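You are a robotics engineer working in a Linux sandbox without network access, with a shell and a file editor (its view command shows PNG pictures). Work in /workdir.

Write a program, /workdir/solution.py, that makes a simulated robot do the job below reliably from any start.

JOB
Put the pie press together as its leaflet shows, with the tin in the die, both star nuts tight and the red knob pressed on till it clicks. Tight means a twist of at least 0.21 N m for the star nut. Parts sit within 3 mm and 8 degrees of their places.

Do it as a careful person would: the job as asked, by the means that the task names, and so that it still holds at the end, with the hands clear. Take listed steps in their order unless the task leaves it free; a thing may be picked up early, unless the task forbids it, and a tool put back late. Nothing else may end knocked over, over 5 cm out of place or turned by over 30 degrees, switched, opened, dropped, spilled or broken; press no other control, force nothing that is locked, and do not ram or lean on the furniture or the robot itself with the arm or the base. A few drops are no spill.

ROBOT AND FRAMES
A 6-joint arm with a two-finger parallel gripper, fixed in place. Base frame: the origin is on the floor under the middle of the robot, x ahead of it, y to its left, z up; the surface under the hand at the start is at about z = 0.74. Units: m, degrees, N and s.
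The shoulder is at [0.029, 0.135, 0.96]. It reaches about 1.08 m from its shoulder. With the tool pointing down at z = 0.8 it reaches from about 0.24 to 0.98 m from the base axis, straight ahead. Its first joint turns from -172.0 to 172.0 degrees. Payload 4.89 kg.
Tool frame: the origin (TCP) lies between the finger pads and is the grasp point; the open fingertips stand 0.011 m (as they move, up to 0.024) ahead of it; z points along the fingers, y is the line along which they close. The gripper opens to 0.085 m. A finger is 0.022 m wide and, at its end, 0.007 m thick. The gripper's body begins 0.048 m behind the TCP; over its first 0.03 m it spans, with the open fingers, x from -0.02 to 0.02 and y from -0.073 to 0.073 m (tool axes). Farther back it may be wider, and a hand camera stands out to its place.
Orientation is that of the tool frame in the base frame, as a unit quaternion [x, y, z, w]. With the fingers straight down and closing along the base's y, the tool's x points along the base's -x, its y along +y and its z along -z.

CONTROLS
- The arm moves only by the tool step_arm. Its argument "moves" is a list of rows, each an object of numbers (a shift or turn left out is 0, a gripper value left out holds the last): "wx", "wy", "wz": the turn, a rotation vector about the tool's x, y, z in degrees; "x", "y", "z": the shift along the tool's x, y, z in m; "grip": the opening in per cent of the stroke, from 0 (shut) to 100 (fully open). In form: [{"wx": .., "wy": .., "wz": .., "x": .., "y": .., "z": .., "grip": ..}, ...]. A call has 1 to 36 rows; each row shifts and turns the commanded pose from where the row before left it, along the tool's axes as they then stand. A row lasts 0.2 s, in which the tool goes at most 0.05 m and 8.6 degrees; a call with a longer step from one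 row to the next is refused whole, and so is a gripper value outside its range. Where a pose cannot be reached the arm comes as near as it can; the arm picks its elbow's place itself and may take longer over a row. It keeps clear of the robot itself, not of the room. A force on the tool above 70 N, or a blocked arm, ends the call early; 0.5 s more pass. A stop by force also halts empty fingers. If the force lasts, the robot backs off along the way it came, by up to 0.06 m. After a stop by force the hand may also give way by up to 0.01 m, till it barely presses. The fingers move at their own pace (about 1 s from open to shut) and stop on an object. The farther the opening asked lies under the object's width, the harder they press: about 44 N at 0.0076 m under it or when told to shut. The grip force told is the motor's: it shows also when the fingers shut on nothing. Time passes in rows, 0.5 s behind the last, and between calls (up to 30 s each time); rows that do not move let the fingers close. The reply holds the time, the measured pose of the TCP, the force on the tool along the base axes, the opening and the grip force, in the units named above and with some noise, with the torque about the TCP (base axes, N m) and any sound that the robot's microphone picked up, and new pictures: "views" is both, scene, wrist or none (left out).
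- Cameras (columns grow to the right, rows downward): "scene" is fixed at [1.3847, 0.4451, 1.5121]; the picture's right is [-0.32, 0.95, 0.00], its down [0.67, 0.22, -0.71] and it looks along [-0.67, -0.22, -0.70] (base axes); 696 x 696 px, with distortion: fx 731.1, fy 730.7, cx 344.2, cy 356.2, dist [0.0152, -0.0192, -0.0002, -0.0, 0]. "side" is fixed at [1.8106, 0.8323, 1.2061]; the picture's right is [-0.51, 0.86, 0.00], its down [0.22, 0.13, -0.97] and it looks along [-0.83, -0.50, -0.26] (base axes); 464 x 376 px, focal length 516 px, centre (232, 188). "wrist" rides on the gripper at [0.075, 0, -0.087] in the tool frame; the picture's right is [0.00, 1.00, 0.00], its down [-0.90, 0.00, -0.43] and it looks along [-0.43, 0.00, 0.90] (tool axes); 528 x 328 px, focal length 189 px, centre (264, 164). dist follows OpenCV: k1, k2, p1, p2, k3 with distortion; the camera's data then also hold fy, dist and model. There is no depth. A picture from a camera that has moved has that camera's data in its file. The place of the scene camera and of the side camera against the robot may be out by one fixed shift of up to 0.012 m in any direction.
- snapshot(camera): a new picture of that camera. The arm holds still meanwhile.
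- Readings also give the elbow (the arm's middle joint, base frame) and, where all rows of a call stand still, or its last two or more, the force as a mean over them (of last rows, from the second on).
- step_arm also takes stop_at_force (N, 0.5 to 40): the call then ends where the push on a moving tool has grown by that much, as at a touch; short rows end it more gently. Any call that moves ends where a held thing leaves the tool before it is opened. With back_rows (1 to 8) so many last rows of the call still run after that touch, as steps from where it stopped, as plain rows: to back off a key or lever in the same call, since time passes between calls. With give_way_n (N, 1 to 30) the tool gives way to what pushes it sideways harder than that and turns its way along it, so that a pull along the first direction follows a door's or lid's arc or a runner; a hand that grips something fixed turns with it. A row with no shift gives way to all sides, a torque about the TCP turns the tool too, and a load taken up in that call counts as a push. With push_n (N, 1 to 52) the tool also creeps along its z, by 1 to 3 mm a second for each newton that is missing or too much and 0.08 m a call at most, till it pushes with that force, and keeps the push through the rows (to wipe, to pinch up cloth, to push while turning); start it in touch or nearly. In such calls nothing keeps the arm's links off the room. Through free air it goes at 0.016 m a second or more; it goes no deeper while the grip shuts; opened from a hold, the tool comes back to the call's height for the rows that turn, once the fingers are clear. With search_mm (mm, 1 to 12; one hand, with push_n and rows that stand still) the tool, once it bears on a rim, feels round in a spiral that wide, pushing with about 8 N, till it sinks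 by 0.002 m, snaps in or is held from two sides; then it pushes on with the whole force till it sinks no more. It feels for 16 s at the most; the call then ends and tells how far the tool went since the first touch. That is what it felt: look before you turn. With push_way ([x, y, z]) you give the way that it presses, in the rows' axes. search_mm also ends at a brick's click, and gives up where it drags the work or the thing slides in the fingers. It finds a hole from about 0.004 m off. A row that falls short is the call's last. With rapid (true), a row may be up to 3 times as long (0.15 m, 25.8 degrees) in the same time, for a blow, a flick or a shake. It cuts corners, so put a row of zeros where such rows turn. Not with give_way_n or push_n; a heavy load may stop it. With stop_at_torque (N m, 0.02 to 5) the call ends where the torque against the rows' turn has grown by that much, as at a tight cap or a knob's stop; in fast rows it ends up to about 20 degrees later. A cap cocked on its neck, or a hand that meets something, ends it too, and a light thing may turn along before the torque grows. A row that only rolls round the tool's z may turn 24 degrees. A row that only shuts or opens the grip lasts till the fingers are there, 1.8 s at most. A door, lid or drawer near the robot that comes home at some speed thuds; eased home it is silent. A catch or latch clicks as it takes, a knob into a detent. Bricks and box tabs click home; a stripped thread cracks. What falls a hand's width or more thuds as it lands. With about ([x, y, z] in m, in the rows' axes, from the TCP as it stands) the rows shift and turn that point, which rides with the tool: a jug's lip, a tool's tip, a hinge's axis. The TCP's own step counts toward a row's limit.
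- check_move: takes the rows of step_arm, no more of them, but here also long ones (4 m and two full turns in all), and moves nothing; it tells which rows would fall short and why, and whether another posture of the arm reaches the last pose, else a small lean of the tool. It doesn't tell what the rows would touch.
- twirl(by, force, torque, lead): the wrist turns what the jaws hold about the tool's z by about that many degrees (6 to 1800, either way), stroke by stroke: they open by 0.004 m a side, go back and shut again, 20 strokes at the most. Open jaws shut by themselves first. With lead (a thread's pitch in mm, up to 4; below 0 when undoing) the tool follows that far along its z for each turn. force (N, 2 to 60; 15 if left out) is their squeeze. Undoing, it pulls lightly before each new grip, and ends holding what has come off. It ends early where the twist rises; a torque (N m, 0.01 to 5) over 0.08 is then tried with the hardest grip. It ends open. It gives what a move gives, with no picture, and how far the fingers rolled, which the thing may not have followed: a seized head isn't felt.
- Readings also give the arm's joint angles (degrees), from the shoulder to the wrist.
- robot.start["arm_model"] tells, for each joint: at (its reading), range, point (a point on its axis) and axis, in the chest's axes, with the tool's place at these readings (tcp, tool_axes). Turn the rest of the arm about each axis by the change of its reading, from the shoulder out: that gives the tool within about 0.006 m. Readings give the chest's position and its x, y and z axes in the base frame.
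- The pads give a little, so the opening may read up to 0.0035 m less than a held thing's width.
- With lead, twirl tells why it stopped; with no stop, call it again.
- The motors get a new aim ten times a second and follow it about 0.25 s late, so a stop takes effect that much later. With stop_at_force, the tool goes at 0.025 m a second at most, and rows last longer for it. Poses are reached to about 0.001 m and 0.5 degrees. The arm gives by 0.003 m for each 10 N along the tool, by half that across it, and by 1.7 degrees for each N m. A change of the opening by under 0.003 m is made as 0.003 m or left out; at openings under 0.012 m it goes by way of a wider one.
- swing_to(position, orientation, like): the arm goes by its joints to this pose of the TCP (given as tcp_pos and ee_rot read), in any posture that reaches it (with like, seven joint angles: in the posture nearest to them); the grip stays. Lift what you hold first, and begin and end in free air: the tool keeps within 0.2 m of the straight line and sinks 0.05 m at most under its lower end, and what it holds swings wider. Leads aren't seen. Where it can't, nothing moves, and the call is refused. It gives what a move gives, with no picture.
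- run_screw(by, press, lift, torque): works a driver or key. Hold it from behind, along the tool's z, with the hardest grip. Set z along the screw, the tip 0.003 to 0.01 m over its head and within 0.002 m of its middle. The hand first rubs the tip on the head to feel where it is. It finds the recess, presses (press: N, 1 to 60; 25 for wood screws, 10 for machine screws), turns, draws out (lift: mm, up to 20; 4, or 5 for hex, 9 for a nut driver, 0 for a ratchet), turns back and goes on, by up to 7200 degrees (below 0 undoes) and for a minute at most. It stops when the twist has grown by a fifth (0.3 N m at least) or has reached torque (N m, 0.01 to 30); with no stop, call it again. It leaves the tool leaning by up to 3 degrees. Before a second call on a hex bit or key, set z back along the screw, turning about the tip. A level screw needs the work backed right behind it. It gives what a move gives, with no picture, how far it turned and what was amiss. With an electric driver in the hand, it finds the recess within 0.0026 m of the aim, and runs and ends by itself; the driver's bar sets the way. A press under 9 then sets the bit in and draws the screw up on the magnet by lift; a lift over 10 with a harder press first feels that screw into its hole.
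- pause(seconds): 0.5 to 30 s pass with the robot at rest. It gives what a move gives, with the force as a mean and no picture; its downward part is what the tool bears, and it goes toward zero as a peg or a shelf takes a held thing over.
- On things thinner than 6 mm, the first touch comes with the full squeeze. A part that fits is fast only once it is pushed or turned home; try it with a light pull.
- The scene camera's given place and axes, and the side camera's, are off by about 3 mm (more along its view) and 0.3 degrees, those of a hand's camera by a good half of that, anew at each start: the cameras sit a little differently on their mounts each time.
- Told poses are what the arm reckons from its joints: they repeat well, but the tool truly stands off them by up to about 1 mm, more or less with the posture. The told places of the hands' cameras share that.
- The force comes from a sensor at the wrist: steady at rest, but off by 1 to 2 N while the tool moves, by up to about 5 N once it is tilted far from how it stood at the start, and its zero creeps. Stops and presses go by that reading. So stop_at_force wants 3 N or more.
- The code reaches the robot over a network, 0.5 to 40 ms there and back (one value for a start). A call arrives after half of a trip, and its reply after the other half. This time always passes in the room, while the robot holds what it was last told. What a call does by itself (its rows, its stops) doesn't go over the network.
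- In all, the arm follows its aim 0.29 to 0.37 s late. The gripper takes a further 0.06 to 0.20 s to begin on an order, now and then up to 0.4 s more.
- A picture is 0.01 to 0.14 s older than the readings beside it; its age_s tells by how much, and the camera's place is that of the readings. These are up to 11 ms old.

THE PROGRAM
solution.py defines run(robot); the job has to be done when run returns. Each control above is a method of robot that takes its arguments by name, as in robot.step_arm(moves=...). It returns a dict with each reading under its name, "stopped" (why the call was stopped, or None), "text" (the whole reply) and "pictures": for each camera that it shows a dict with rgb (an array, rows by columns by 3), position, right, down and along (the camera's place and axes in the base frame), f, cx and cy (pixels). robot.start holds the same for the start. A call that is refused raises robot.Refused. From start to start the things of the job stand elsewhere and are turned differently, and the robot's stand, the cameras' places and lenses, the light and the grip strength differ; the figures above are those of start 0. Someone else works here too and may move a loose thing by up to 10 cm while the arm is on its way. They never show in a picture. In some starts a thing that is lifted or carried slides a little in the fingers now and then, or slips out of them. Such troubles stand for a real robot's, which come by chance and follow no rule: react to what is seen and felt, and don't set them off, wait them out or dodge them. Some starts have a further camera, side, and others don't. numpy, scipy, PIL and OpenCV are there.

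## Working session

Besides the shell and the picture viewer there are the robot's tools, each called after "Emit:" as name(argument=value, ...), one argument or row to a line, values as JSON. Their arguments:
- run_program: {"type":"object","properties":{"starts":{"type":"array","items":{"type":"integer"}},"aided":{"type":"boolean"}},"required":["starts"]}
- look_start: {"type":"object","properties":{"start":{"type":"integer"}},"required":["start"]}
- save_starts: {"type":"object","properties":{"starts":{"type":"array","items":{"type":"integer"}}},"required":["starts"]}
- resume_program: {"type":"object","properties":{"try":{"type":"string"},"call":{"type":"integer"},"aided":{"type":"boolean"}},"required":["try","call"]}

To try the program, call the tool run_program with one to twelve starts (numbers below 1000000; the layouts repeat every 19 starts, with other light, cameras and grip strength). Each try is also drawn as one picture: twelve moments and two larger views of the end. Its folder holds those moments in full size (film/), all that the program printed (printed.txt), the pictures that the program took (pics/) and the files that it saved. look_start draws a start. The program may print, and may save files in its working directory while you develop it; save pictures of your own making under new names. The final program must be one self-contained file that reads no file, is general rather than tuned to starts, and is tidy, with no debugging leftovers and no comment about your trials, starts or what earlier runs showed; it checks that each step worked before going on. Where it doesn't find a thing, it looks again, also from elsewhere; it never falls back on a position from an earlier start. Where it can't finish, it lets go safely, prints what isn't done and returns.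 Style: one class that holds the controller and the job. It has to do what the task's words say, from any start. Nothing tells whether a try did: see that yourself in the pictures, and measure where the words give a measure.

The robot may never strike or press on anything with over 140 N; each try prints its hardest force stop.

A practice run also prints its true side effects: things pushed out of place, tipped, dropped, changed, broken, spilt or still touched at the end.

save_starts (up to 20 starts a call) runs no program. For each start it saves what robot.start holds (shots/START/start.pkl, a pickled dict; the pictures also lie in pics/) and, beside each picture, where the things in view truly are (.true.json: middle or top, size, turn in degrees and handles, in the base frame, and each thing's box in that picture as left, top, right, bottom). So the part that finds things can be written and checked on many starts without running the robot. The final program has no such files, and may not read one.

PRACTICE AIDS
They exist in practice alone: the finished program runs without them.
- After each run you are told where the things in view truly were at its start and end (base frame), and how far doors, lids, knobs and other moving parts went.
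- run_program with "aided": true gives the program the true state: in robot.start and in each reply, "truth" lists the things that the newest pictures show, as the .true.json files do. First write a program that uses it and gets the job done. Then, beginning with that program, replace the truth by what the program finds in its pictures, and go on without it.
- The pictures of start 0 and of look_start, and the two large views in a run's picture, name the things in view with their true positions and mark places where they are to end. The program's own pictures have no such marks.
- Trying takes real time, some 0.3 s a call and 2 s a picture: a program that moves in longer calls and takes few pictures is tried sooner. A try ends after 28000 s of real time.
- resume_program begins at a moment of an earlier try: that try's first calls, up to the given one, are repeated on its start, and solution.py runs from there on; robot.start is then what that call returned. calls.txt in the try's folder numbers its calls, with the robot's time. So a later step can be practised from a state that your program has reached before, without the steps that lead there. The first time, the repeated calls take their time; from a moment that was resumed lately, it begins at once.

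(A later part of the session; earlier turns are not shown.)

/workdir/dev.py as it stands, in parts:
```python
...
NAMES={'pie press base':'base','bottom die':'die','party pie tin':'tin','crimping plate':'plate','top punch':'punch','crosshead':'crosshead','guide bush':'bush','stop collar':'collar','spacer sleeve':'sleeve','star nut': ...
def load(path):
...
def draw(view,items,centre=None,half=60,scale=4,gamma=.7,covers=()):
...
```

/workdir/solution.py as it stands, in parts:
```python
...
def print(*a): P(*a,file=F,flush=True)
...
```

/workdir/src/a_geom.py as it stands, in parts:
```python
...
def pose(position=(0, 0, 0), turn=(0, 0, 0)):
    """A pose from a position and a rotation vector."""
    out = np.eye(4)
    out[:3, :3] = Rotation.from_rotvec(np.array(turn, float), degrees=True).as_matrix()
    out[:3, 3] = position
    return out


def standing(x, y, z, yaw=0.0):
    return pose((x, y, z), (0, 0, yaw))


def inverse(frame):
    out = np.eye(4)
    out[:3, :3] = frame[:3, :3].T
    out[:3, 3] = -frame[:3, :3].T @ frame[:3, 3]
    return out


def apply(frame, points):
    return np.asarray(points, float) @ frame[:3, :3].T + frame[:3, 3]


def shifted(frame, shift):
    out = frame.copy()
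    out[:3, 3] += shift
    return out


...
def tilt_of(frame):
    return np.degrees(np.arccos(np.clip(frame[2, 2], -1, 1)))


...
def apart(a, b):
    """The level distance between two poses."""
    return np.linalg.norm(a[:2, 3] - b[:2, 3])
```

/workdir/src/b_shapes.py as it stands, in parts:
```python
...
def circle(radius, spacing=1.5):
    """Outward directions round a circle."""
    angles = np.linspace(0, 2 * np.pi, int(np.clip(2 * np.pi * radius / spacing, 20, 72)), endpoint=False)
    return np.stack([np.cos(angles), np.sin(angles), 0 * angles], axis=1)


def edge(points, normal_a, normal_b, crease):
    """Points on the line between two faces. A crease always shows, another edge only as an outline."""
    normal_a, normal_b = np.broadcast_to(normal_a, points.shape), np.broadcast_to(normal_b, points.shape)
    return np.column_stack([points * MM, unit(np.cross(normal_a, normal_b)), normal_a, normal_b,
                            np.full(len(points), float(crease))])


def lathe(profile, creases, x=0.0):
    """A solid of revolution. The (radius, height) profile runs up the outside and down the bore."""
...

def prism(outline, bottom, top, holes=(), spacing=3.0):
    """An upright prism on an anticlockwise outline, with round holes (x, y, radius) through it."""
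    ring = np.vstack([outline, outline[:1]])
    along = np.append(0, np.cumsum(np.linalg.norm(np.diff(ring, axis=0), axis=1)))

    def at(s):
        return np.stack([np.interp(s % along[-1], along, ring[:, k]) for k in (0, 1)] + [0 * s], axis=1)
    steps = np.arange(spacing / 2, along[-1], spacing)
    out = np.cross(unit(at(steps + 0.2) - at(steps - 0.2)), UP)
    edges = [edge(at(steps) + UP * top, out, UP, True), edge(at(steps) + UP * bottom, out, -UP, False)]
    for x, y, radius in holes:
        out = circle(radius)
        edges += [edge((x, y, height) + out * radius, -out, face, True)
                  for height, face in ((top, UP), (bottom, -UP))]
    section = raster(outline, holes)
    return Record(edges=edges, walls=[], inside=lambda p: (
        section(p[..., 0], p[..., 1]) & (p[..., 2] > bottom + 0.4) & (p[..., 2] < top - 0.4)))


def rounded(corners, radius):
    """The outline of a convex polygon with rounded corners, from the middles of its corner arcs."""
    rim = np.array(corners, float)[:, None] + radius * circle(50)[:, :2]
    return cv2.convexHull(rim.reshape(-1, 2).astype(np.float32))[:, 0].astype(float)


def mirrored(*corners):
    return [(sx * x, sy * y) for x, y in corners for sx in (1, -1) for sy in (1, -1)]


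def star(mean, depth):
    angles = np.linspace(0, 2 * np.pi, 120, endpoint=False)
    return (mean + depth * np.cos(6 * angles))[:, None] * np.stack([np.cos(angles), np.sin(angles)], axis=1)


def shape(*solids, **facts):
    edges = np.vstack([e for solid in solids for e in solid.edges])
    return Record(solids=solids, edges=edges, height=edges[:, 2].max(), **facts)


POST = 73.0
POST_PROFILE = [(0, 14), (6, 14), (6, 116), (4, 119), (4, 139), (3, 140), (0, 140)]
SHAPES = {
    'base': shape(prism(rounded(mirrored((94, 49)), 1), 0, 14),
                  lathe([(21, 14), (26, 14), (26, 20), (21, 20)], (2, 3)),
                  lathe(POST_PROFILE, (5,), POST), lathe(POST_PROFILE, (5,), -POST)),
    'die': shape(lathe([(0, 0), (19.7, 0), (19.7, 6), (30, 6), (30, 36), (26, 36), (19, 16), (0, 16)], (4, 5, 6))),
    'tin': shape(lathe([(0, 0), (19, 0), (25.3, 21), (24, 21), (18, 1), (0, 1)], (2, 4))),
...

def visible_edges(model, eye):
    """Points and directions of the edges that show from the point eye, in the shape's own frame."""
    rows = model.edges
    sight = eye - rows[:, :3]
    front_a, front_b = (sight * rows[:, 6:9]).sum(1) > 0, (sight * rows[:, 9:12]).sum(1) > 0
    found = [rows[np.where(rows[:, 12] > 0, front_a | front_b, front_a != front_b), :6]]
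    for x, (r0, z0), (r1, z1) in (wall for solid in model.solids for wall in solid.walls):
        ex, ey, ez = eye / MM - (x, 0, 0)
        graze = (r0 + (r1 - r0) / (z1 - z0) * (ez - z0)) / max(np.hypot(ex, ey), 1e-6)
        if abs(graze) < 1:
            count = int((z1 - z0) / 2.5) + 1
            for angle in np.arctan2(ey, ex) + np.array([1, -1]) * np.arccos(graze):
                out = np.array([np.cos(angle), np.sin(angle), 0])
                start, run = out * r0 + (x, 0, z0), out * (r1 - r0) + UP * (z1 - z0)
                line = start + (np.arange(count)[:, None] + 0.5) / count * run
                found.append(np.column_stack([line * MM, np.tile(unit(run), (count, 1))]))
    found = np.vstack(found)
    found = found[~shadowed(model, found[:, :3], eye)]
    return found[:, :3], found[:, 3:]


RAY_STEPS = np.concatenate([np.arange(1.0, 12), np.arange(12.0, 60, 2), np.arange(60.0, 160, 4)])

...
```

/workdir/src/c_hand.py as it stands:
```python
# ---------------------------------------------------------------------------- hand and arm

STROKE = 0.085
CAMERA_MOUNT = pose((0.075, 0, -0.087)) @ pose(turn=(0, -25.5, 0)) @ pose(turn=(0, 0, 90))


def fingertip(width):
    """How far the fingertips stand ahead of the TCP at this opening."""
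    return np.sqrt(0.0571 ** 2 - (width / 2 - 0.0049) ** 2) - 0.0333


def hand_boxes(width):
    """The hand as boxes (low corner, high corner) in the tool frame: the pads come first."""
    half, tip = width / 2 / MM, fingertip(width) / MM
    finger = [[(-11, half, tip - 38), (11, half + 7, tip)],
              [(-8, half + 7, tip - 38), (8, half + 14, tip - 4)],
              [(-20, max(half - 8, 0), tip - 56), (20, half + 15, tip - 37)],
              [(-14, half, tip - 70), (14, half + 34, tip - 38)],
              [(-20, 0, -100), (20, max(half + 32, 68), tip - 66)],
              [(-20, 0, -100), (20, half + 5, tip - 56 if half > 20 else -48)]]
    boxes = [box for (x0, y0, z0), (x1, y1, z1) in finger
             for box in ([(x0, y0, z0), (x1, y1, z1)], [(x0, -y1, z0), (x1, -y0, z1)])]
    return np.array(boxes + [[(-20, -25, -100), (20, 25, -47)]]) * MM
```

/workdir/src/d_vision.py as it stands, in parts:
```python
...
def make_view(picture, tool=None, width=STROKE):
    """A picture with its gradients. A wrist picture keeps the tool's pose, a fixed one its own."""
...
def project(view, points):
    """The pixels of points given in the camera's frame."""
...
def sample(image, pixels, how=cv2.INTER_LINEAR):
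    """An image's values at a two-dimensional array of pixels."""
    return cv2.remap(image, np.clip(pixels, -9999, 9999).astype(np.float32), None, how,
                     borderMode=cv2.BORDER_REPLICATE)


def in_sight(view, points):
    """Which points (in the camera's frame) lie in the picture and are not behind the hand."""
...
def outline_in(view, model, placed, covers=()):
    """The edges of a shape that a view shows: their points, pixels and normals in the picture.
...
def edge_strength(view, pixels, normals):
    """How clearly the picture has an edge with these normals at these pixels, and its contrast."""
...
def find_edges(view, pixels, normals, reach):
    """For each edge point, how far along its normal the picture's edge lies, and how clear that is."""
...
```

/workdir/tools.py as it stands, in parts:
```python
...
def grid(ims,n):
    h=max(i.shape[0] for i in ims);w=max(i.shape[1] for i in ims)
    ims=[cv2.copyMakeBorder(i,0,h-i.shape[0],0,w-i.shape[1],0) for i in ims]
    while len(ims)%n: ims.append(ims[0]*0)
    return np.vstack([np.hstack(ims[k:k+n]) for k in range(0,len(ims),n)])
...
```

View /workdir/v/a.png

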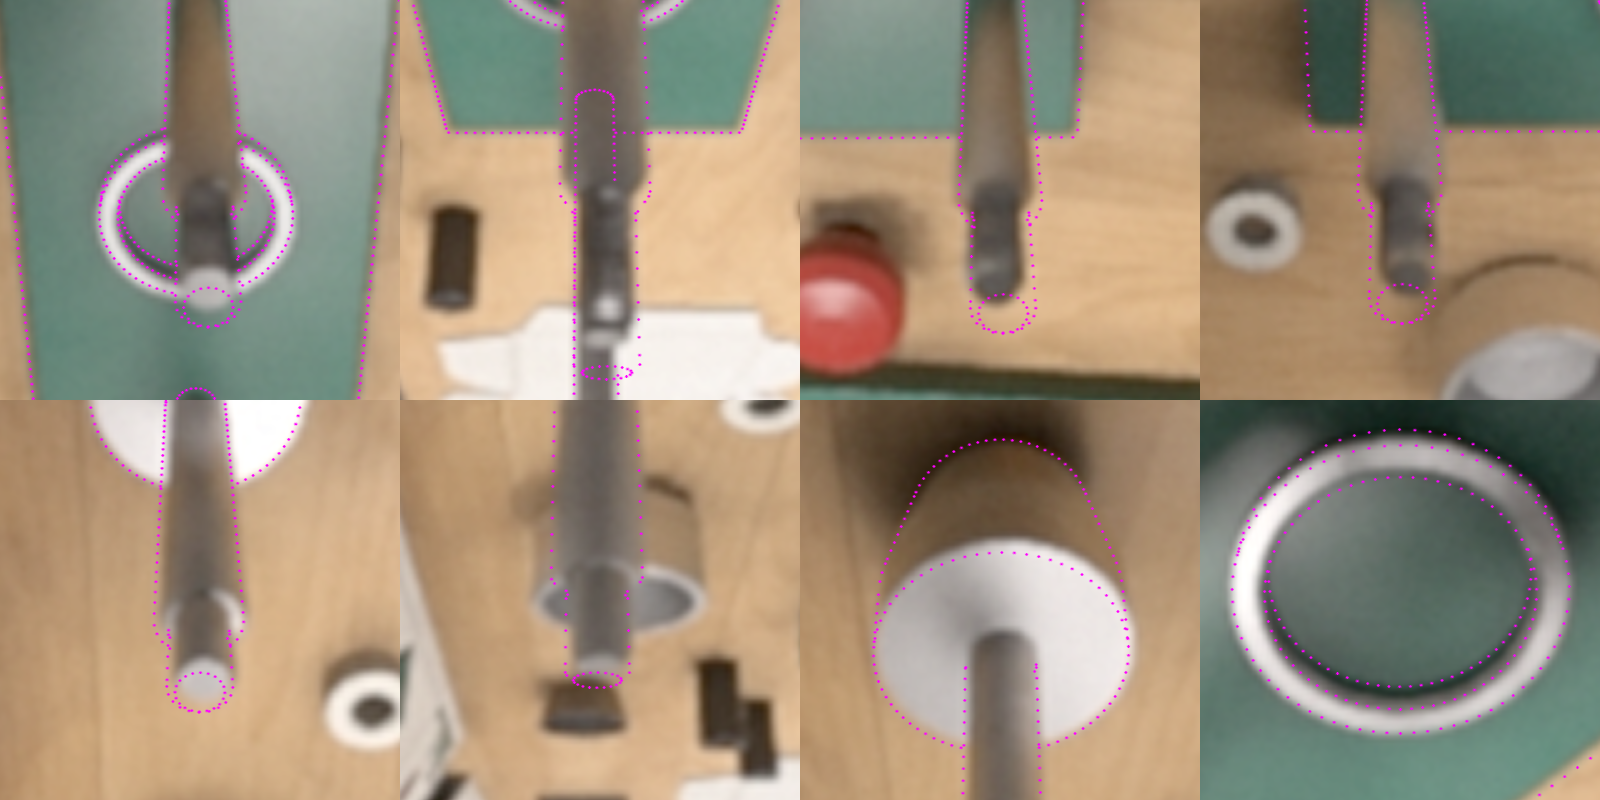

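```bash
cd /workdir; sed -i 's/(width \/ 2 - 0.0049)/(width \/ 2 - 0.006)/' src/c_hand.py
cat > dimfit.py <<'E'
from dev import *
from scipy.spatial import cKDTree
def dimfit(make,dims,groups,iters=(3,2.5,2,1.5,1.5,1.2),prior=1.5,verbose=True):
    """groups: list of dict(views,place,spread,x,[covers])"""
    keys=list(dims); d=np.array([dims[k] for k in keys],float); d0=d.copy()
    off=np.cumsum([len(keys)]+[len(g['spread']) for g in groups]); N=off[-1]
    for g in groups: g.setdefault('x',np.zeros(len(g['spread'])))
    for reach in iters:
        m=make(Record(**dict(zip(keys,d)))); ms=[make(Record(**dict(zip(keys,d+0.08*np.eye(len(d))[k])))) for k in range(len(d))]
        J=[];r=[];w=[]
        for gi,g in enumerate(groups):
            sp=np.array(g['spread'])
            for v in g['views']:
                P=g['place'](g['x'],v); pts,px,n=outline_in(v,m,P,g.get('covers',()))
                if len(pts)<6: continue
                o,c=find_edges(v,px,n,reach); j=np.zeros((len(pts),N)); eye=inverse(P)[:3,3]
                for k,mk in enumerate(ms):
                    q,_=visible_edges(mk,eye); dist,ix=cKDTree(q).query(pts)
                    j[:,k]=((project(v,apply(P,q[ix]))-px)*n).sum(1)/0.08*prior; c=c*(dist<.0012)*(np.abs(j[:,k])<4*prior)
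                for k,s in enumerate(np.diag(sp*.01)):
                    j[:,off[gi]+k]=((project(v,apply(g['place'](g['x']+s,v),pts))-px)*n).sum(1)*100
                J.append(j);r.append(-o);w.append(c*g.get('weight',1))
        J=np.vstack(J);r=np.concatenate(r);w=np.concatenate(w)
        y=np.concatenate([(d-d0)/prior]+[g['x']/np.array(g['spread']) for g in groups])
        for s in (.6,.4,.3,.3):
            ww=w/(1+(r/(s*reach))**2)**2; H=J.T@(J*ww[:,None])+np.eye(N)
            st=np.linalg.solve(H,-J.T@(ww*r)-y); y+=st; r=r+J@st
        d=d0+y[:len(d)]*prior
        for gi,g in enumerate(groups): g['x']=y[off[gi]:off[gi+1]]*g['spread']
    sd=np.sqrt(np.diag(np.linalg.inv(H)))[:len(d)]*prior
    if verbose: print(' '.join(f'{k}={a:.2f}({s:.2f})' for k,a,s in zip(keys,d,sd)),'share',np.mean(np.minimum(w/.5,1)*np.exp(-.5*(r/.7)**2)).round(3))
    return make(Record(**dict(zip(keys,d))))
E
cat > t3.py <<'E'
from dimfit import *
np.set_printoptions(precision=2,suppress=True,linewidth=150)
def make(d):
    prof=[(0,19),(d.pr,19),(d.pr,d.sh),(d.tr,d.sh2),(d.tr,139),(d.er,d.top),(0,d.top)]
    return shape(prism(rounded(mirrored((d.a-1,d.b-1)),1),d.z0,d.z1),lathe([(d.ri,19),(d.ro,19),(d.ro,d.zo),(d.ri,d.zi)],(2,3)),lathe(prof,(5,),d.post),lathe(prof,(5,),-d.post))
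G=[]
for path in ['runs/006_start39/log.pkl']+[f'runs/005_start{i}/log.pkl' for i in range(19,29)]:
    L,V,T,b=load(path); B=[p for n,p in T if n=='base'][0]
    V=[v for v in V if v.tag!='punch']
    G.append(dict(views=V,B=B,place=lambda x,v,B=B: inverse(v.tool@CAMERA_MOUNT@pose(x[4:7],x[7:10]))@B@standing(*x[:4]),spread=[.005,.005,.0001,2]+[.002]*3+[.25]*3,weight=3 if '39' in path else 1))
m=dimfit(make,dict(a=95,b=50,z0=3,z1=18,ri=21,ro=26,zo=24,zi=24,pr=6,sh=116,sh2=120,tr=4,er=3.5,top=140,post=73),G,(5,4,3,2.5,2,1.5,1.5,1.2))
for g in G: print(g['x'][:3]*1000,g['x'][3].round(2),g['x'][4:7]*1000,g['x'][7:])
g=G[0];x=g['x'];B2=g['B']@standing(*x[:4]);V=g['views']
for v in V: v.camera=v.tool@CAMERA_MOUNT@pose(x[4:7],x[7:10])
ims=[draw(v,[(m,B2)],v.tool[:3,3]-[0,0,.025],40,5) for v in V if v.tag=='post'][:6]
v=[v for v in V if v.tag=='ring'][1]; ims.append(draw(v,[(m,B2)],B2[:3,3]+[0,0,.02],40,5));ims.append(draw(V[8],[(m,B2)],apply(B2,[.07,-.05,.01]),40,5))
cv2.imwrite('v/a.png',grid(ims,4))
E
time python3 t3.py
```

```text
a=95.38(0.03) b=50.49(0.02) z0=6.79(0.20) z1=15.16(0.08) ri=21.68(0.02) ro=25.87(0.02) zo=24.38(0.08) zi=23.62(0.09) pr=5.79(0.01) sh=116.67(0.23) sh2=123.78(0.26) tr=3.63(0.02) er=3.01(0.02) top=139.43(0.06) post=72.10(0.02) share 0.815
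[ 0.4  -1.08  0.  ] 0.17 [-2.12  0.13 -1.09] [ 0.18 -0.19 -0.09]
[0.53 0.1  0.  ] -0.25 [0.18 1.1  2.31] [0.09 0.08 0.24]
[ 0.27 -0.5   0.  ] 0.19 [-0.78  0.78  0.66] [0.06 0.06 0.06]
[-0.8   0.27  0.  ] -0.24 [1.6  0.4  1.82] [ 0.19  0.02 -0.14]
[-0.32 -0.19 -0.  ] -0.08 [-1.23 -0.64 -2.51] [ 0.05  0.13 -0.19]
[ 0.27 -0.46  0.  ] 0.27 [-1.12 -0.93  0.86] [0.12 0.09 0.18]
[0.61 0.22 0.01] -0.15 [ 0.12 -0.77  5.71] [-0.17  0.28  0.07]
[ 0.03 -0.15  0.01] -0.23 [-0.59  0.5   5.12] [ 0.14  0.13 -0.3 ]
[0.68 0.42 0.01] -0.09 [-0.12 -1.46  4.06] [ 0.06 -0.05  0.12]
[-0.17  0.33 -0.01] -0.42 [-0.41 -0.21 -2.61] [-0.14  0.05 -0.05]
[0.65 0.2  0.01] -0.02 [ 0.21 -1.58  1.63] [0.08 0.1  0.1 ]
real	0m50.354s
user	0m50.954s
sys	0m1.639s
```

View /workdir/v/a.png

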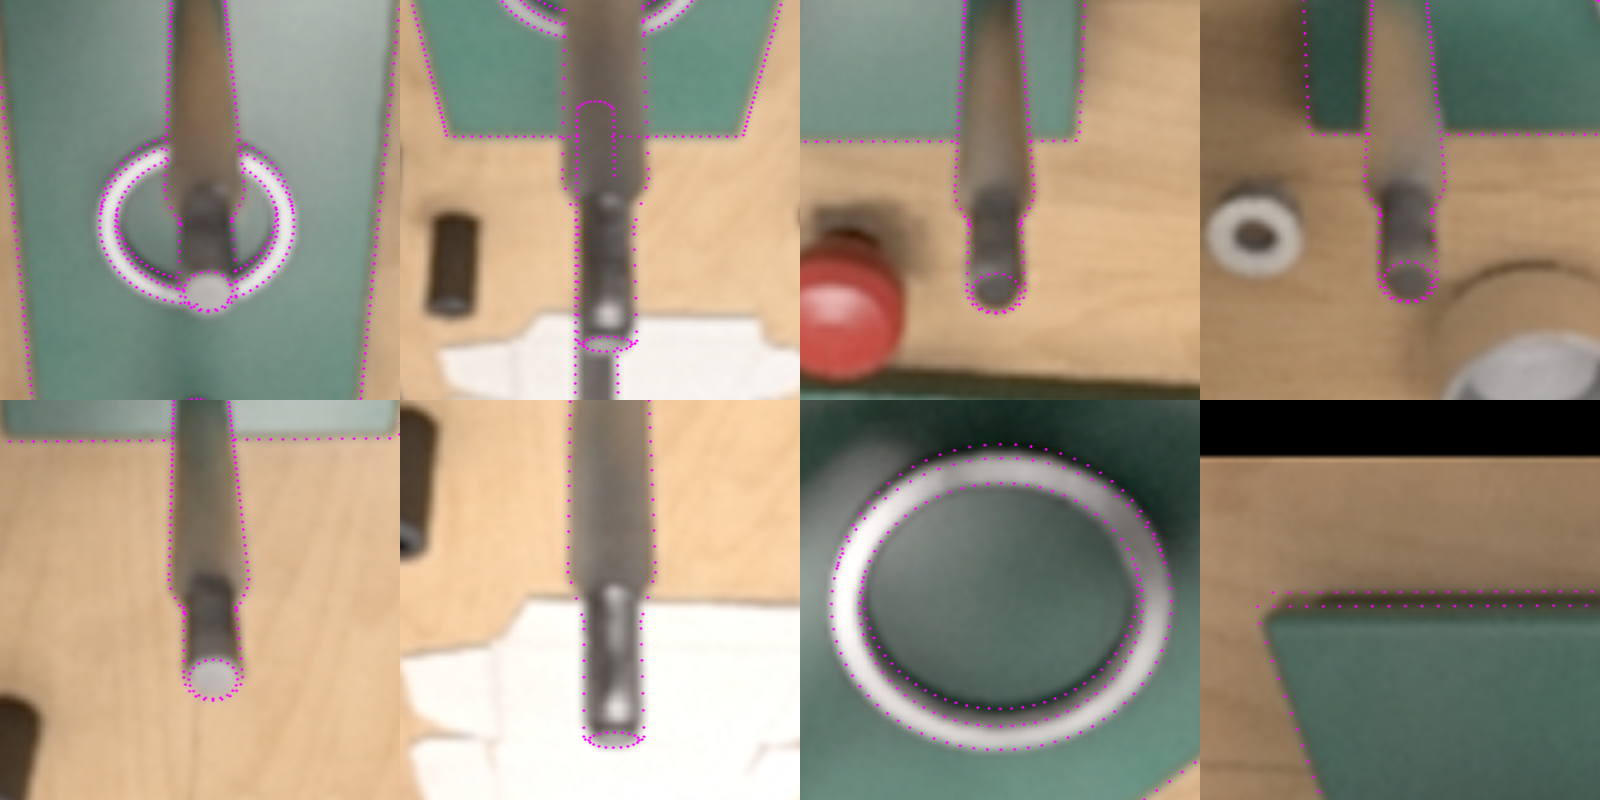

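```bash
cd /workdir; python3 - <<'E'
import re
s=open('src/b_shapes.py').read()
s=s.replace("def prism(outline, bottom, top, holes=(), spacing=3.0):","def prism(outline, bottom, top, holes=(), spacing=3.0, crease=True):")
s=s.replace("out, UP, True), edge(at(steps) + UP * bottom","out, UP, crease), edge(at(steps) + UP * bottom")
s=s.replace("POST = 73.0","POST = 72.0")
s=re.sub(r"POST_PROFILE = .*","POST_PROFILE = [(0, 19), (5.8, 19), (5.8, 116.7), (3.65, 123.8), (3.65, 138.8), (3, 139.5), (0, 139.5)]",s)
s=s.replace("prism(rounded(mirrored((94, 49)), 1), 0, 14)","prism(rounded(mirrored((94.3, 49.4)), 1), 4, 15.5, crease=False)")
s=s.replace("lathe([(21, 14), (26, 14), (26, 20), (21, 20)], (2, 3))","lathe([(21.7, 19), (25.9, 19), (25.9, 24.4), (21.7, 23.8)], (2, 3))")
s=s.replace("np.arange(60.0, 160, 4)","np.arange(60.0, 240, 4)")
open('src/b_shapes.py','w').write(s)
E
cat > t4.py <<'E'
from dimfit import *
import sys
np.set_printoptions(precision=2,suppress=True,linewidth=150)
D=[]
for path in ['runs/006_start39/log.pkl']+[f'runs/005_start{i}/log.pkl' for i in range(19,29)]:
    L,V,T,b=load(path); B=[p for n,p in T if n=='base'][0]
    def place(x,v): return inverse(v.tool@CAMERA_MOUNT@pose(x[4:7],x[7:10]))@B@standing(*x[:4])
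    x,s,n=fit(SHAPES['base'],V,place,[.005,.005,.0001,2]+[.002]*3+[.25]*3,(5,3,2,1.5,1.5))
    for v in V: v.camera=v.tool@CAMERA_MOUNT@pose(x[4:7],x[7:10])
    D.append((V,T))
M={
'die':(lambda d:shape(lathe([(0,0),(19.7,0),(19.7,6),(d.ro,6),(d.ro,d.h),(d.ri,d.h),(d.rf,d.zf),(0,d.zf)],(4,5,6))),dict(ro=30,h=36,ri=26,rf=19,zf=16)),
'tin':(lambda d:shape(lathe([(0,0),(d.rb,0),(d.ro,d.h),(d.ro-1.3,d.h),(d.rf,d.zf),(0,d.zf)],(2,4))),dict(rb=19,ro=25.3,h=21,rf=18,zf=1)),
'plate':(lambda d:shape(prism(rounded(mirrored((d.a,d.b),(d.c,d.e)),7),0,d.h,[(0,0,d.r0),(d.p,0,d.r1),(-d.p,0,d.r1)])),dict(a=81,b=8,c=21,e=22,h=8,r0=23.3,r1=7.3,p=72)),
'crosshead':(lambda d:shape(prism(rounded(mirrored((d.a,d.b)),8),0,d.h,[(0,0,d.r0),(d.p,0,d.r1),(-d.p,0,d.r1)])),dict(a=80,b=8,h=16,r0=10,r1=7,p=72)),
'punch':(lambda d:shape(lathe([(0,0),(17,0),(d.ro,20),(d.ro,d.h),(d.rr,d.h),(d.rr,d.sh),(d.tr,d.sh+.5),(d.tr,123),(d.er,d.top),(0,d.top)],(3,8))),dict(ro=21.5,h=33,rr=6,sh=110,tr=4,er=3.3,top=124)),
'sleeve':(lambda d:shape(lathe([(d.ri,0),(d.ro,0),(d.ro,d.h),(d.ri,d.h)],(2,3))),dict(ri=6.5,ro=11.5,h=43)),
'bush':(lambda d:shape(lathe([(d.ri,0),(9,0),(9,12),(d.ro,12),(d.ro,d.h),(d.ri,d.h)],(4,5))),dict(ri=6.5,ro=14.5,h=22)),
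'collar':(lambda d:shape(lathe([(d.ri,0),(d.ro,0),(d.ro,d.h),(d.ri,d.h)],(2,3))),dict(ri=6.5,ro=12.5,h=12)),
'nut':(lambda d:shape(prism(star(d.m,d.a),5,d.h,[(0,0,d.ri)],1.5),lathe([(4,0),(10,0),(10,6),(4,6)],())),dict(m=14.5,a=1.5,h=16,ri=4.8)),
'knob':(lambda d:shape(lathe([(4,0),(11.5,0),(11.5,13),(d.r,d.z0),(d.r,d.z1),(d.r2,d.z2),(6.5,35),(0,35),(0,12),(4,12)],())),dict(r=19.8,z0=17,z1=28,r2=15,z2=33)),
}
ims=[]
for name,(mk,dims) in M.items():
    G=[]
    for V,T in D:
        for n,P in T:
            if n==name:
                W=[v for v in V if np.linalg.norm(v.camera[:3,3]-P[:3,3])<.33]
                if W: G.append(dict(views=W,P=P,place=lambda x,v,P=P: inverse(v.camera)@P@standing(x[0],x[1],0,x[2]),spread=[.001,.001,1 if name in('plate','crosshead','nut') else .01]))
    print(name,end=' '); m=dimfit(mk,dims,G,(2.5,2,1.5,1.2,1.2))
    c=[(np.linalg.norm(v.camera[:3,3]-g['P'][:3,3]),k,j) for k,g in enumerate(G) for j,v in enumerate(g['views']) if in_sight(v,apply(inverse(v.camera),g['P'][:3,3]+np.array([[0,0,0],[.03,0,0],[-.03,0,0],[0,.03,0],[0,-.03,0]]))).all()]
    _,k,j=min(c); g=G[k];x=g['x'];P=g['P']@standing(x[0],x[1],0,x[2]); big=name in('plate','crosshead')
    ims.append(draw(g['views'][j],[(m,P)],P[:3,3]+[0,0,.015],*((80,2) if big else (40,4))))
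cv2.imwrite('v/a.png',grid(ims,5))
E
time python3 t4.py
```

```text
die ro=29.67(0.03) h=35.43(0.07) ri=26.13(0.04) rf=19.73(0.06) zf=13.68(0.14) share 0.749
tin rb=18.56(0.19) ro=24.72(0.07) h=19.81(0.19) rf=19.05(0.08) zf=0.56(0.20) share 0.6
plate a=80.88(0.09) b=8.31(0.07) c=19.96(0.39) e=21.92(0.06) h=7.24(0.08) r0=22.85(0.04) r1=6.75(0.05) p=72.04(0.07) share 0.763
crosshead a=79.83(0.10) b=7.97(0.03) h=14.44(0.08) r0=9.61(0.07) r1=6.35(0.06) p=72.03(0.09) share 0.861
punch ro=21.65(0.04) h=35.43(0.11) rr=5.90(0.04) sh=109.65(0.33) tr=3.67(0.09) er=2.99(0.08) top=123.13(0.11) share 0.654
sleeve ri=6.51(0.05) ro=11.54(0.03) h=41.95(0.08) share 0.861
bush ri=6.84(0.09) ro=14.65(0.07) h=21.10(0.19) share 0.737
collar ri=6.28(0.05) ro=12.94(0.03) h=11.00(0.09) share 0.819
nut m=14.20(0.03) a=1.20(0.05) h=15.02(0.08) ri=4.23(0.06) share 0.804
knob r=19.49(0.04) z0=17.76(0.22) z1=27.12(0.16) r2=14.77(0.99) z2=32.35(0.97) share 0.835
real	0m17.162s
user	0m21.560s
sys	0m0.820s
```

View /workdir/v/a.png

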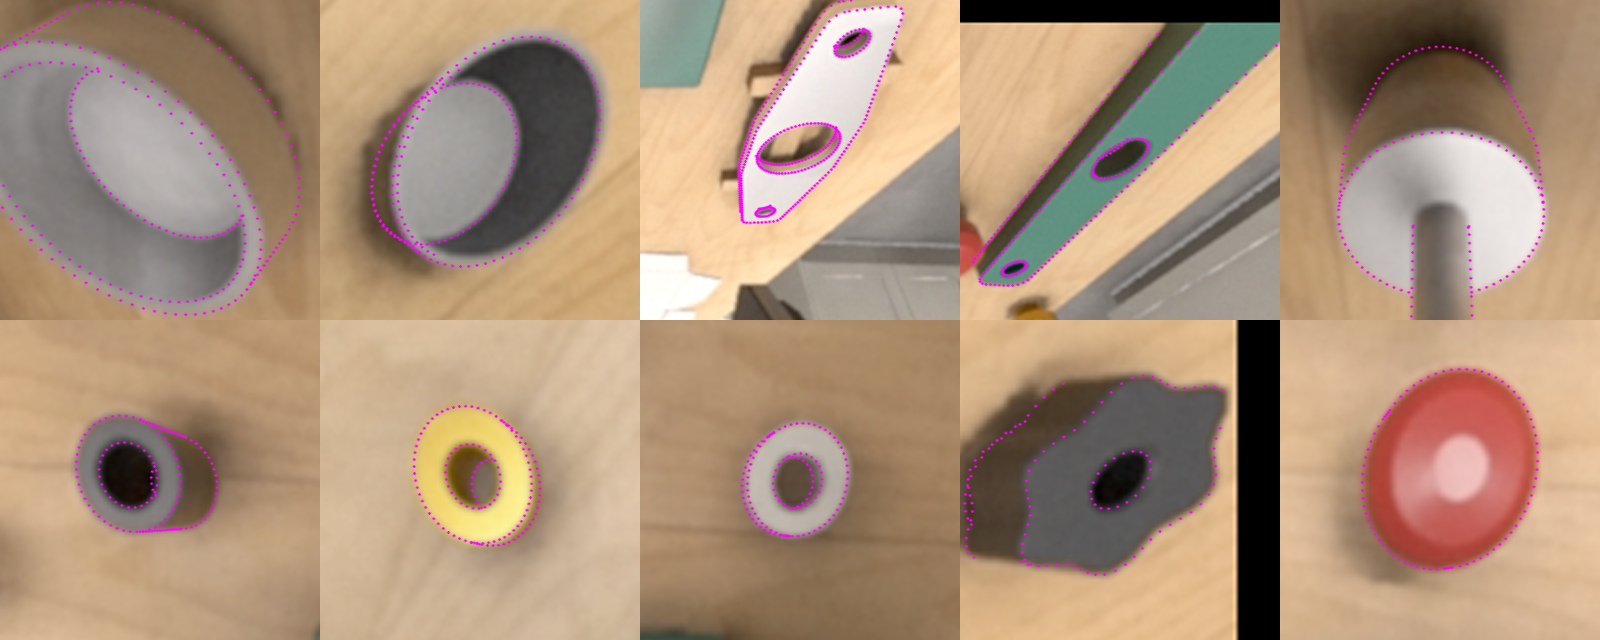

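```bash
cd /workdir; python3 - <<'E'
import re
s=open('src/b_shapes.py').read()
a=s.index("POST = 72.0"); b=s.index("def visible_edges")
s=s[:a]+'''POST = 72.0
POST_PROFILE = [(0, 19.5), (5.8, 19.5), (5.8, 117.3), (3.65, 124.4), (3.65, 139.3), (3, 140), (0, 140)]
SHAPES = {
    'base': shape(prism(rounded(mirrored((94.3, 49.4)), 1), 4, 16.2, crease=False),
                  lathe([(21.7, 19.5), (25.9, 19.5), (25.9, 25), (21.7, 24.4)], (2, 3)),
                  lathe(POST_PROFILE, (5,), POST), lathe(POST_PROFILE, (5,), -POST)),
    'die': shape(lathe([(0, 0), (19.7, 0), (19.7, 6), (29.7, 6), (29.7, 36), (26.1, 36), (19.7, 14.3), (0, 14.3)],
                       (4, 5, 6))),
    'tin': shape(lathe([(0, 0), (19.3, 0), (24.9, 20.7), (24, 20.7), (19, 1), (0, 1)], (2, 4))),
    'plate': shape(prism(rounded(mirrored((80.9, 8.3), (20, 21.9)), 7), 0, 7.9,
                         [(0, 0, 22.85), (POST, 0, 6.75), (-POST, 0, 6.75)])),
    'punch': shape(lathe([(0, 0), (17, 0), (21.6, 20), (21.6, 36), (5.9, 36), (5.9, 110.4), (3.7, 111), (3.7, 123.2),
                          (3, 124), (0, 124)], (3, 8))),
    'sleeve': shape(lathe([(6.5, 0), (11.5, 0), (11.5, 42.7), (6.5, 42.3)], (2, 3))),
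    'crosshead': shape(prism(rounded(mirrored((79.9, 8)), 8), 0, 15.6,
                             [(0, 0, 9.6), (POST, 0, 6.4), (-POST, 0, 6.4)])),
    'bush': shape(lathe([(6.5, 0), (9, 0), (9, 12), (14.65, 12), (14.65, 21.9), (6.8, 21.7)], (4, 5))),
    'nut': shape(prism(star(14.2, 1.25), 5, 15.8, [(0, 0, 4.25)], 1.5),
                 lathe([(4, 0), (10, 0), (10, 6), (4, 6)], ())),
    'collar': shape(lathe([(6.3, 0), (12.8, 0), (12.8, 11.8), (6.3, 11.6)], (2, 3))),
    'knob': shape(lathe([(4, 0), (11.5, 0), (11.5, 13), (19.5, 18), (19.5, 27.9), (14.8, 33), (6.5, 35), (0, 35),
                         (0, 12), (4, 12)], ())),
}


'''+s[b:]
s=s.replace("for height, face in ((top, UP), (bottom, -UP))]","for height, face in ((top - 0.5, UP), (bottom + 0.5, -UP))]")
open('src/b_shapes.py','w').write(s)
E
cat > data.py <<'E'
from dev import *
import json
def surveys():
    D=[]
    for path in [f'runs/005_start{i}/log.pkl' for i in range(19,29)]:
        L,V,T,b=load(path); B=[p for n,p in T if n=='base'][0]
        def place(x,v): return inverse(v.tool@CAMERA_MOUNT@pose(x[4:7],x[7:10]))@B@standing(*x[:4])
        x,s,n=fit(SHAPES['base'],V,place,[.005,.005,.0001,2]+[.002]*3+[.25]*3,(5,3,2,1.5,1.5))
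        for v in V: v.camera=v.tool@CAMERA_MOUNT@pose(x[4:7],x[7:10])
        D.append((L,V,T))
    return D
def shot(i):
    s=pickle.load(open(f'shots/{i}/start.pkl','rb')); T={}
    for c in s['pictures']:
        for t in json.load(open(f'shots/{i}/pics/000_{c}.true.json'))['things']:
            if t['name'] in NAMES: T[(NAMES[t['name']],tuple(t['centre']))]=standing(*t['centre'][:2],t['foot_top_z'][0],t['yaw'])
    V={c:make_view(p) for c,p in s['pictures'].items()}
    v=V['wrist']; v.tool=v.camera@inverse(CAMERA_MOUNT)
    return s,V,[(k[0],p) for k,p in T.items()]
E
cat > t5.py <<'E'
from data import *
np.set_printoptions(precision=2,suppress=True,linewidth=170)
def feat(v):
    lg=np.log(v.rgb+6); f=np.stack([lg[...,0]-lg[...,1],lg[...,2]-lg[...,1],lg[...,1]],-1)
    m=(f[...,0]>.08)&(f[...,0]<.5)&(f[...,1]<-.18)&(f[...,1]>-.7)&(f[...,2]>4)
    w=np.median(f[m],0); return f-w,w
ring=lambda r,z:circle(10)*r+UP*z
F={'base':np.array([[x,y,19] for x in(-85,-45,45,85) for y in(-38,-20,20,38)]),'die':np.vstack([ring(28,36),ring(20,36),ring(10,36)]),'tin':np.vstack([ring(20,21),ring(10,21)]),'plate':np.array([[x,y,8] for x in(-55,-45,-35,35,45,55) for y in(-10,0,10)]),'crosshead':np.array([[x,y,16] for x in(-55,-40,-25,25,40,55) for y in(-8,0,8)]),'punch':ring(15,36),'sleeve':ring(8,43),'bush':ring(11,22),'nut':ring(9,16),'collar':ring(9.5,12),'knob':np.vstack([ring(14,32),ring(6,35)]),'wood':None}
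S={k:[] for k in F};W=[]
items=[(v,T) for L,V,T in surveys() for v in V]+[(V['scene'],T) for s,V,T in map(shot,range(19))]
for v,T in items:
    f,w=feat(v);W.append(w)
    for n,P in T:
        if n not in F: continue
        for nn,pts in ((n,F[n]),('wood',ring(32,0) if n in('nut','collar','bush') else None)):
            if pts is None: continue
            q=apply(inverse(v.camera)@P,pts*MM); ok=in_sight(v,q)
            if ok.all(): S[nn].append(sample(f.astype(np.float32),project(v,q)[None])[0])
print('wood',np.percentile(W,[0,10,50,90,100],axis=0).T)
for k,a in S.items():
    m=np.array([np.median(x,0) for x in a]); print(f'{k:10}',len(a),*[np.percentile(m[:,j],[2,15,50,85,98]) for j in range(3)])
E
python3 t5.py
```

```text
wood [[ 0.19  0.2   0.24  0.27  0.31]
 [-0.44 -0.41 -0.35 -0.3  -0.27]
 [ 4.73  4.8   4.95  5.07  5.28]]
base       90 [-0.75 -0.71 -0.53 -0.42 -0.37] [0.2  0.22 0.25 0.28 0.29] [-0.51 -0.42 -0.3  -0.06  0.05]
die        53 [-0.24 -0.23 -0.22 -0.22 -0.21] [0.31 0.33 0.35 0.36 0.37] [-0.22 -0.13  0.04  0.37  0.51]
tin        53 [-0.24 -0.23 -0.22 -0.21 -0.14] [0.26 0.36 0.38 0.39 0.4 ] [-1.27 -1.2  -0.9  -0.32  0.12]
plate      56 [-0.27 -0.25 -0.23 -0.22 -0.2 ] [0.28 0.33 0.35 0.37 0.39] [0.09 0.2  0.45 0.59 0.7 ]
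crosshead  48 [-0.84 -0.83 -0.78 -0.69 -0.52] [0.19 0.2  0.21 0.22 0.25] [-0.51 -0.38 -0.3  -0.19 -0.13]
punch      58 [-0.25 -0.23 -0.21 -0.16 -0.12] [0.21 0.28 0.33 0.35 0.36] [-0.41 -0.26 -0.1   0.27  0.68]
sleeve     122 [-0.24 -0.21 -0.16 -0.05 -0.01] [0.03 0.13 0.28 0.34 0.36] [-1.24 -1.05 -0.83 -0.54 -0.04]
bush       59 [-0.21 -0.    0.03  0.06  0.13] [-0.76 -0.7  -0.56 -0.36 -0.04] [-0.8  -0.73 -0.4   0.13  0.46]
nut        124 [-0.24 -0.23 -0.21 -0.11 -0.01] [0.04 0.22 0.33 0.35 0.37] [-1.39 -1.12 -0.9  -0.57 -0.3 ]
collar     71 [-0.23 -0.21 -0.2  -0.13 -0.04] [0.08 0.22 0.28 0.3  0.32] [-0.41 -0.02  0.28  0.45  0.52]
knob       70 [0.35 0.57 0.77 0.85 0.88] [0.09 0.18 0.22 0.27 0.3 ] [-1.11 -1.04 -0.91 -0.66 -0.45]
wood       221 [-0.03 -0.01  0.    0.03  0.04] [-0.05 -0.03 -0.01  0.02  0.05] [-0.45 -0.24 -0.04  0.1   0.16]
```

```bash
cd /workdir
cat > src/e_find.py <<'E'
# ---------------------------------------------------------------------------- finding things

# Each part's colour, the height of the face that shows it (mm), and the turn after which it looks the same.
LOOKS = {'base': ('green', 18, 180), 'plate': ('light', 8, 180), 'crosshead': ('green', 16, 180),
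         'die': ('grey', 36, 0), 'punch': ('light', 36, 0), 'tin': ('grey', 20, 0), 'knob': ('red', 24, 0),
         'bush': ('brass', 20, 0), 'collar': ('light', 12, 0), 'sleeve': ('dark', 40, 0), 'nut': ('dark', 14, 60)}


def ramp(values, zero, one):
    return np.clip((values - zero) / (one - zero), 0, 1)


def colours(view):
    """For each colour, how well each pixel has it, judged against the wood of the table."""
    if not hasattr(view, 'colours'):
        red, green, blue = np.moveaxis(np.log(view.rgb + 6), -1, 0)
        tones = np.stack([red - green, blue - green, green])
        wood = (tones[0] > 0.1) & (tones[0] < 0.45) & (tones[1] < -0.18) & (tones[1] > -0.62) & (tones[2] > 4)
        typical = np.median(tones[:, wood], axis=1) if wood.sum() > 500 else np.array([0.24, -0.35, 4.95])
        warm, cool, bright = (tones - typical[:, None, None]).astype(np.float32)
        maps = dict(green=ramp(warm, -0.29, -0.37), red=ramp(warm, 0.2, 0.35), brass=ramp(cool, -0.17, -0.32))
        plain = (1 - maps['green']) * (1 - maps['red']) * (1 - maps['brass'])
        maps['grey'] = plain * ramp(cool, 0.1, 0.22)
        maps['light'] = maps['grey'] * ramp(bright, -0.8, -0.5)
        maps['dark'] = plain * ramp(bright + np.minimum(0.22 - cool, 0.2) * 2, -0.15, -0.55)
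        maps['wood'] = (plain - maps['grey']) * ramp(bright, -1.1, -0.7)
        rows, columns = np.mgrid[:view.rgb.shape[0], :view.rgb.shape[1]]
        rays = np.dstack([(np.dstack([columns, rows]) - view.centre) / view.focal, np.ones(rows.shape)])[::2, ::2]
        maps['open'] = cv2.erode(cv2.resize(in_sight(view, rays).astype(np.float32), rows.shape[::-1]), None)
        view.colours = maps
    return view.colours


def colour_at(views, colour, points):
    """How well a two-dimensional array of points has a colour, over the views, and how well they are seen."""
    total, weight = 0.0, 1e-9
    for view in views:
        local = apply(inverse(view.camera), points)
        pixels = project(view, local)
        sharpness = np.minimum(view.focal[0] * MM / np.maximum(np.linalg.norm(local, axis=-1), 0.02), 0.8) ** 2
        seen = sample(colours(view)['open'], pixels) * (local[..., 2] > 0.02) * sharpness
        total, weight = total + seen * sample(colours(view)[colour], pixels), weight + seen
    return (total / weight).astype(np.float32), weight


def level_grid(centre, radius, step, height):
    ticks = np.arange(-round(radius / step), round(radius / step) + 1) * step
    x, y = np.meshgrid(ticks + centre[0], ticks + centre[1])
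    return np.dstack([x, y, np.full(x.shape, height)])


def footprint(model, frame, step):
    """A kernel that weighs what a shape covers from above against a band round it."""
    corners = apply(frame, model.edges[:, :3])[:, :2] / step
    half = int(np.abs(corners).max() + 0.012 / step) + 2
    inner = np.zeros((2 * half + 1,) * 2, np.uint8)
    cv2.fillConvexPoly(inner, np.round((cv2.convexHull(corners.astype(np.float32)) + half) * 16).astype(np.int32),
                       1, shift=4)
    away = ndimage.distance_transform_edt(1 - inner) * step
    band = (away > 0.003) & (away < 0.012)
    return (inner / inner.sum() - band / band.sum()).astype(np.float32)


def peaks(scores, count, spacing, least):
    """The rows and columns of the best local maxima."""
    rows, columns = np.nonzero((scores == ndimage.maximum_filter(scores, int(spacing) | 1)) & (scores > least))
    found = []
    for k in np.argsort(-scores[rows, columns]):
        if len(found) < count and all(np.hypot(rows[k] - r, columns[k] - c) > spacing / 2 for r, c in found):
            found.append((rows[k], columns[k]))
    return found


def scan(model, views, place, spans, covers=()):
    """The unknowns, on a grid within spans of zero, at which a shape's edges meet the clearest edges."""
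    axes = [np.linspace(-span, span, count) for span, count in spans]
    trials = np.stack(np.meshgrid(*axes), axis=-1).reshape(-1, len(spans))
    total, count = np.zeros(len(trials)), 1
    for view in views:
        points, pixels, normals = outline_in(view, model, place(0 * trials[0], view), covers)
        if len(points) > 5:
            some = slice(None, None, len(points) // 150 + 1)
            moved = [project(view, apply(place(step, view), points[some])) - pixels[some]
                     for step in np.diag([span / 10 for span, _ in spans])]
            tried = pixels[some, None] + np.einsum('tk,kpc->ptc', trials / [span / 10 for span, _ in spans], moved)
            total += edge_strength(view, tried, normals[some])[0].sum(axis=0)
            count += len(tried)
    return trials[total.argmax()], total.max() / count


def refine(kind, views, guess, span=0.005, covers=(), turn=None):
    """The pose of a part that rests near guess, the share of its edges confirmed, and their number."""
    model, period = SHAPES[kind], LOOKS[kind][2]
    turn = (6.0 if period or tilt_of(guess) % 180 > 5 else 0.0) if turn is None else turn

    def slid(frame, x):
        return shifted(pose(turn=(0, 0, x[2])) @ shifted(frame, -frame[:3, 3]), frame[:3, 3] + (x[0], x[1], 0))
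    spans = [(span, 11), (span, 11), (max(turn, 0.01), 5 if turn > 1 and period != 60 else 2)]
    trials = []
    for start in ([guess @ pose(turn=(0, 0, a)) for a in range(0, 60, 10)] if period == 60 else [guess]):
        x, merit = scan(model, views, lambda y, view: inverse(view.camera) @ slid(start, y), spans, covers)
        trials.append((merit, slid(start, x)))
    start = max(trials, key=lambda trial: trial[0])[1]
    x, share, count = fit(model, views, lambda y, view: inverse(view.camera) @ slid(start, y),
                          (0.003, 0.003, max(turn, 0.01)), (2.5, 1.5, 1.5), covers)
    return slid(start, x), share, count


def candidates(kind, views, centre, radius, level, count=5, step=0.0025):
    """Where a part may stand on a level within radius of centre: (merit, pose), the best first."""
    colour, height, period = LOOKS[kind]
    grid = level_grid(centre, radius + (0.1 if period == 180 else 0.04), step, level + height * MM)
    image = colour_at(views, colour, grid)[0]
    yaws = np.arange(0, 180, 6) if period == 180 else [0]
    scores = np.array([cv2.filter2D(image, -1, footprint(SHAPES[kind], pose(turn=(0, 0, yaw)), step))
                       for yaw in yaws])
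    best = scores.max(axis=0) * (np.linalg.norm(grid[..., :2] - centre[:2], axis=-1) < radius)
    found = []
    for row, column in peaks(best, count, 0.03 / step, 0.2):
        guess = standing(*grid[row, column, :2], level, yaws[scores[:, row, column].argmax()])
        near = sorted((view for view in views if in_sight(view, apply(inverse(view.camera), guess[:3, 3]))),
                      key=lambda view: np.linalg.norm(view.camera[:3, 3] - guess[:3, 3]) / view.focal[0])[:3]
        frame, share, edges = refine(kind, near, guess, 0.006)
        if edges > 20:
            found.append((share * min(best[row, column] / 0.45, 1), frame))
    return sorted(found, key=lambda item: -item[0])


E
cat > t6.py <<'E'
from data import *
import time
np.set_printoptions(precision=2,suppress=True,linewidth=170)
out=[]
for i in range(19):
    s,V,T=shot(i); B=[p for n,p in T if n=='base'][0]; t=time.time()
    c=candidates('base',[V['scene']],np.array([.3,0]),.95,TABLE,5,.005)
    out.append(f"{i}:"+','.join(f'{m:.2f}/{apart(p,B)*1000:.0f}' for m,p in c[:3]))
print(' '.join(out),time.time()-t)
for L,V,T in surveys():
    B=[p for n,p in T if n=='base'][0]; t=time.time(); o=[]
    for k in LOOKS:
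        if k=='base': continue
        c=candidates(k,V,B[:3,3],.45,TABLE+(.012 if k=='plate' else 0),6)
        def lab(p):
            d,n=min((apart(p,q),n) for n,q in T); return n if d<.012 else '?'
        good=[(m,p) for m,p in c if lab(p)==k]; bad=[(m,p) for m,p in c if lab(p)!=k][:1]
        o.append(k[:4]+' '+','.join(f'{m*100:.0f}' for m,p in good)+'|'+''.join(f'{m*100:.0f}{lab(p)[:3]}' for m,p in bad))
    print('  '.join(o),round(time.time()-t,1))
E
time python3 t6.py
```

```text
0:0.77/6,0.27/1374,0.16/1368 1:0.78/9,0.19/282,0.15/1308 2:0.78/12,0.17/315,0.14/1116 3:0.74/5,0.20/1093,0.15/1099 4:0.70/11,0.24/311,0.15/55 5:0.70/9,0.20/1335,0.20/1191 6:0.78/27,0.19/337,0.18/328 7:0.78/7,0.16/979,0.16/1376 8:0.80/5,0.27/1310,0.16/354 9:0.65/8,0.22/315,0.17/51 10:0.78/4,0.19/1305,0.18/1192 11:0.77/10,0.23/1349,0.22/1307 12:0.70/6,0.21/343,0.13/596 13:0.70/13,0.19/1277,0.17/1022 14:0.69/11,0.18/346,0.16/1244 15:0.72/10,0.25/278,0.17/1068 16:0.82/15,0.25/274,0.15/73 17:0.71/11,0.26/1198,0.21/1323 18:0.80/11,0.21/263,0.21/908 0.3839759826660156
plat 82|21?  cros 89|33?  die 81|33?  punc 66|25?  tin 71|32?  knob 89|29?  bush 76|  coll 88|38nut  slee 91,90|34tin  nut 80,77|33? 3.6
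plat 80|24?  cros 90|36?  die 82|28pun  punc 75|24die  tin 68|40die  knob 87|22?  bush 79|15?  coll 77|30tin  slee 92,91|36?  nut 82,78|34tin 3.7
plat 75|18?  cros 70|30?  die 73|21tin  punc 61|19?  tin 54|29?  knob 84|22?  bush 78|  coll 79|24tin  slee 83,64|33?  nut 67,59|25sle 3.4
plat 75|28?  cros 81|33?  die 80|30?  punc 62|45?  tin 61|43?  knob 85|21?  bush 70|  coll 89|30tin  slee 94,88|25?  nut 87,82|32sle 3.5
plat 79|24?  cros 84|31?  die 75|24?  punc 65|24?  tin 61|23?  knob 90|14?  bush 74|14?  coll 86|25tin  slee 90,84|41?  nut 78,75|31? 3.6
plat 73|20?  cros 78|34?  die 65|21pun  punc 64|26die  tin 56|43?  knob 84|30?  bush 66|  coll 80|27tin  slee 83,74|34nut  nut 73,70|27sle 3.6
plat 81|25?  cros 90|34?  die 79|26?  punc 69|28die  tin 69|30?  knob 93|19?  bush 78|22?  coll 88|32tin  slee 91,88|43?  nut 82,78|35? 3.8
plat 74|20?  cros 78|37?  die 73|25?  punc 63|23?  tin 51|27?  knob 75|31?  bush 68|  coll 84|30tin  slee 83|29?  nut 80,79|30sle 3.8
plat 70|23?  cros 79|32?  die 69|22tin  punc 66|20?  tin 57|47?  knob 91|26?  bush 82|  coll 74|24?  slee 89,86|37?  nut 78,64|28sle 3.4
plat 73|23?  cros 83|37?  die 81|24?  punc 69|23die  tin 66|28?  knob 93|18?  bush 74|15?  coll 83|38?  slee 89,84|30?  nut 81,76|29sle 3.6
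real	0m47.760s
user	0m47.849s
sys	0m1.088s
```

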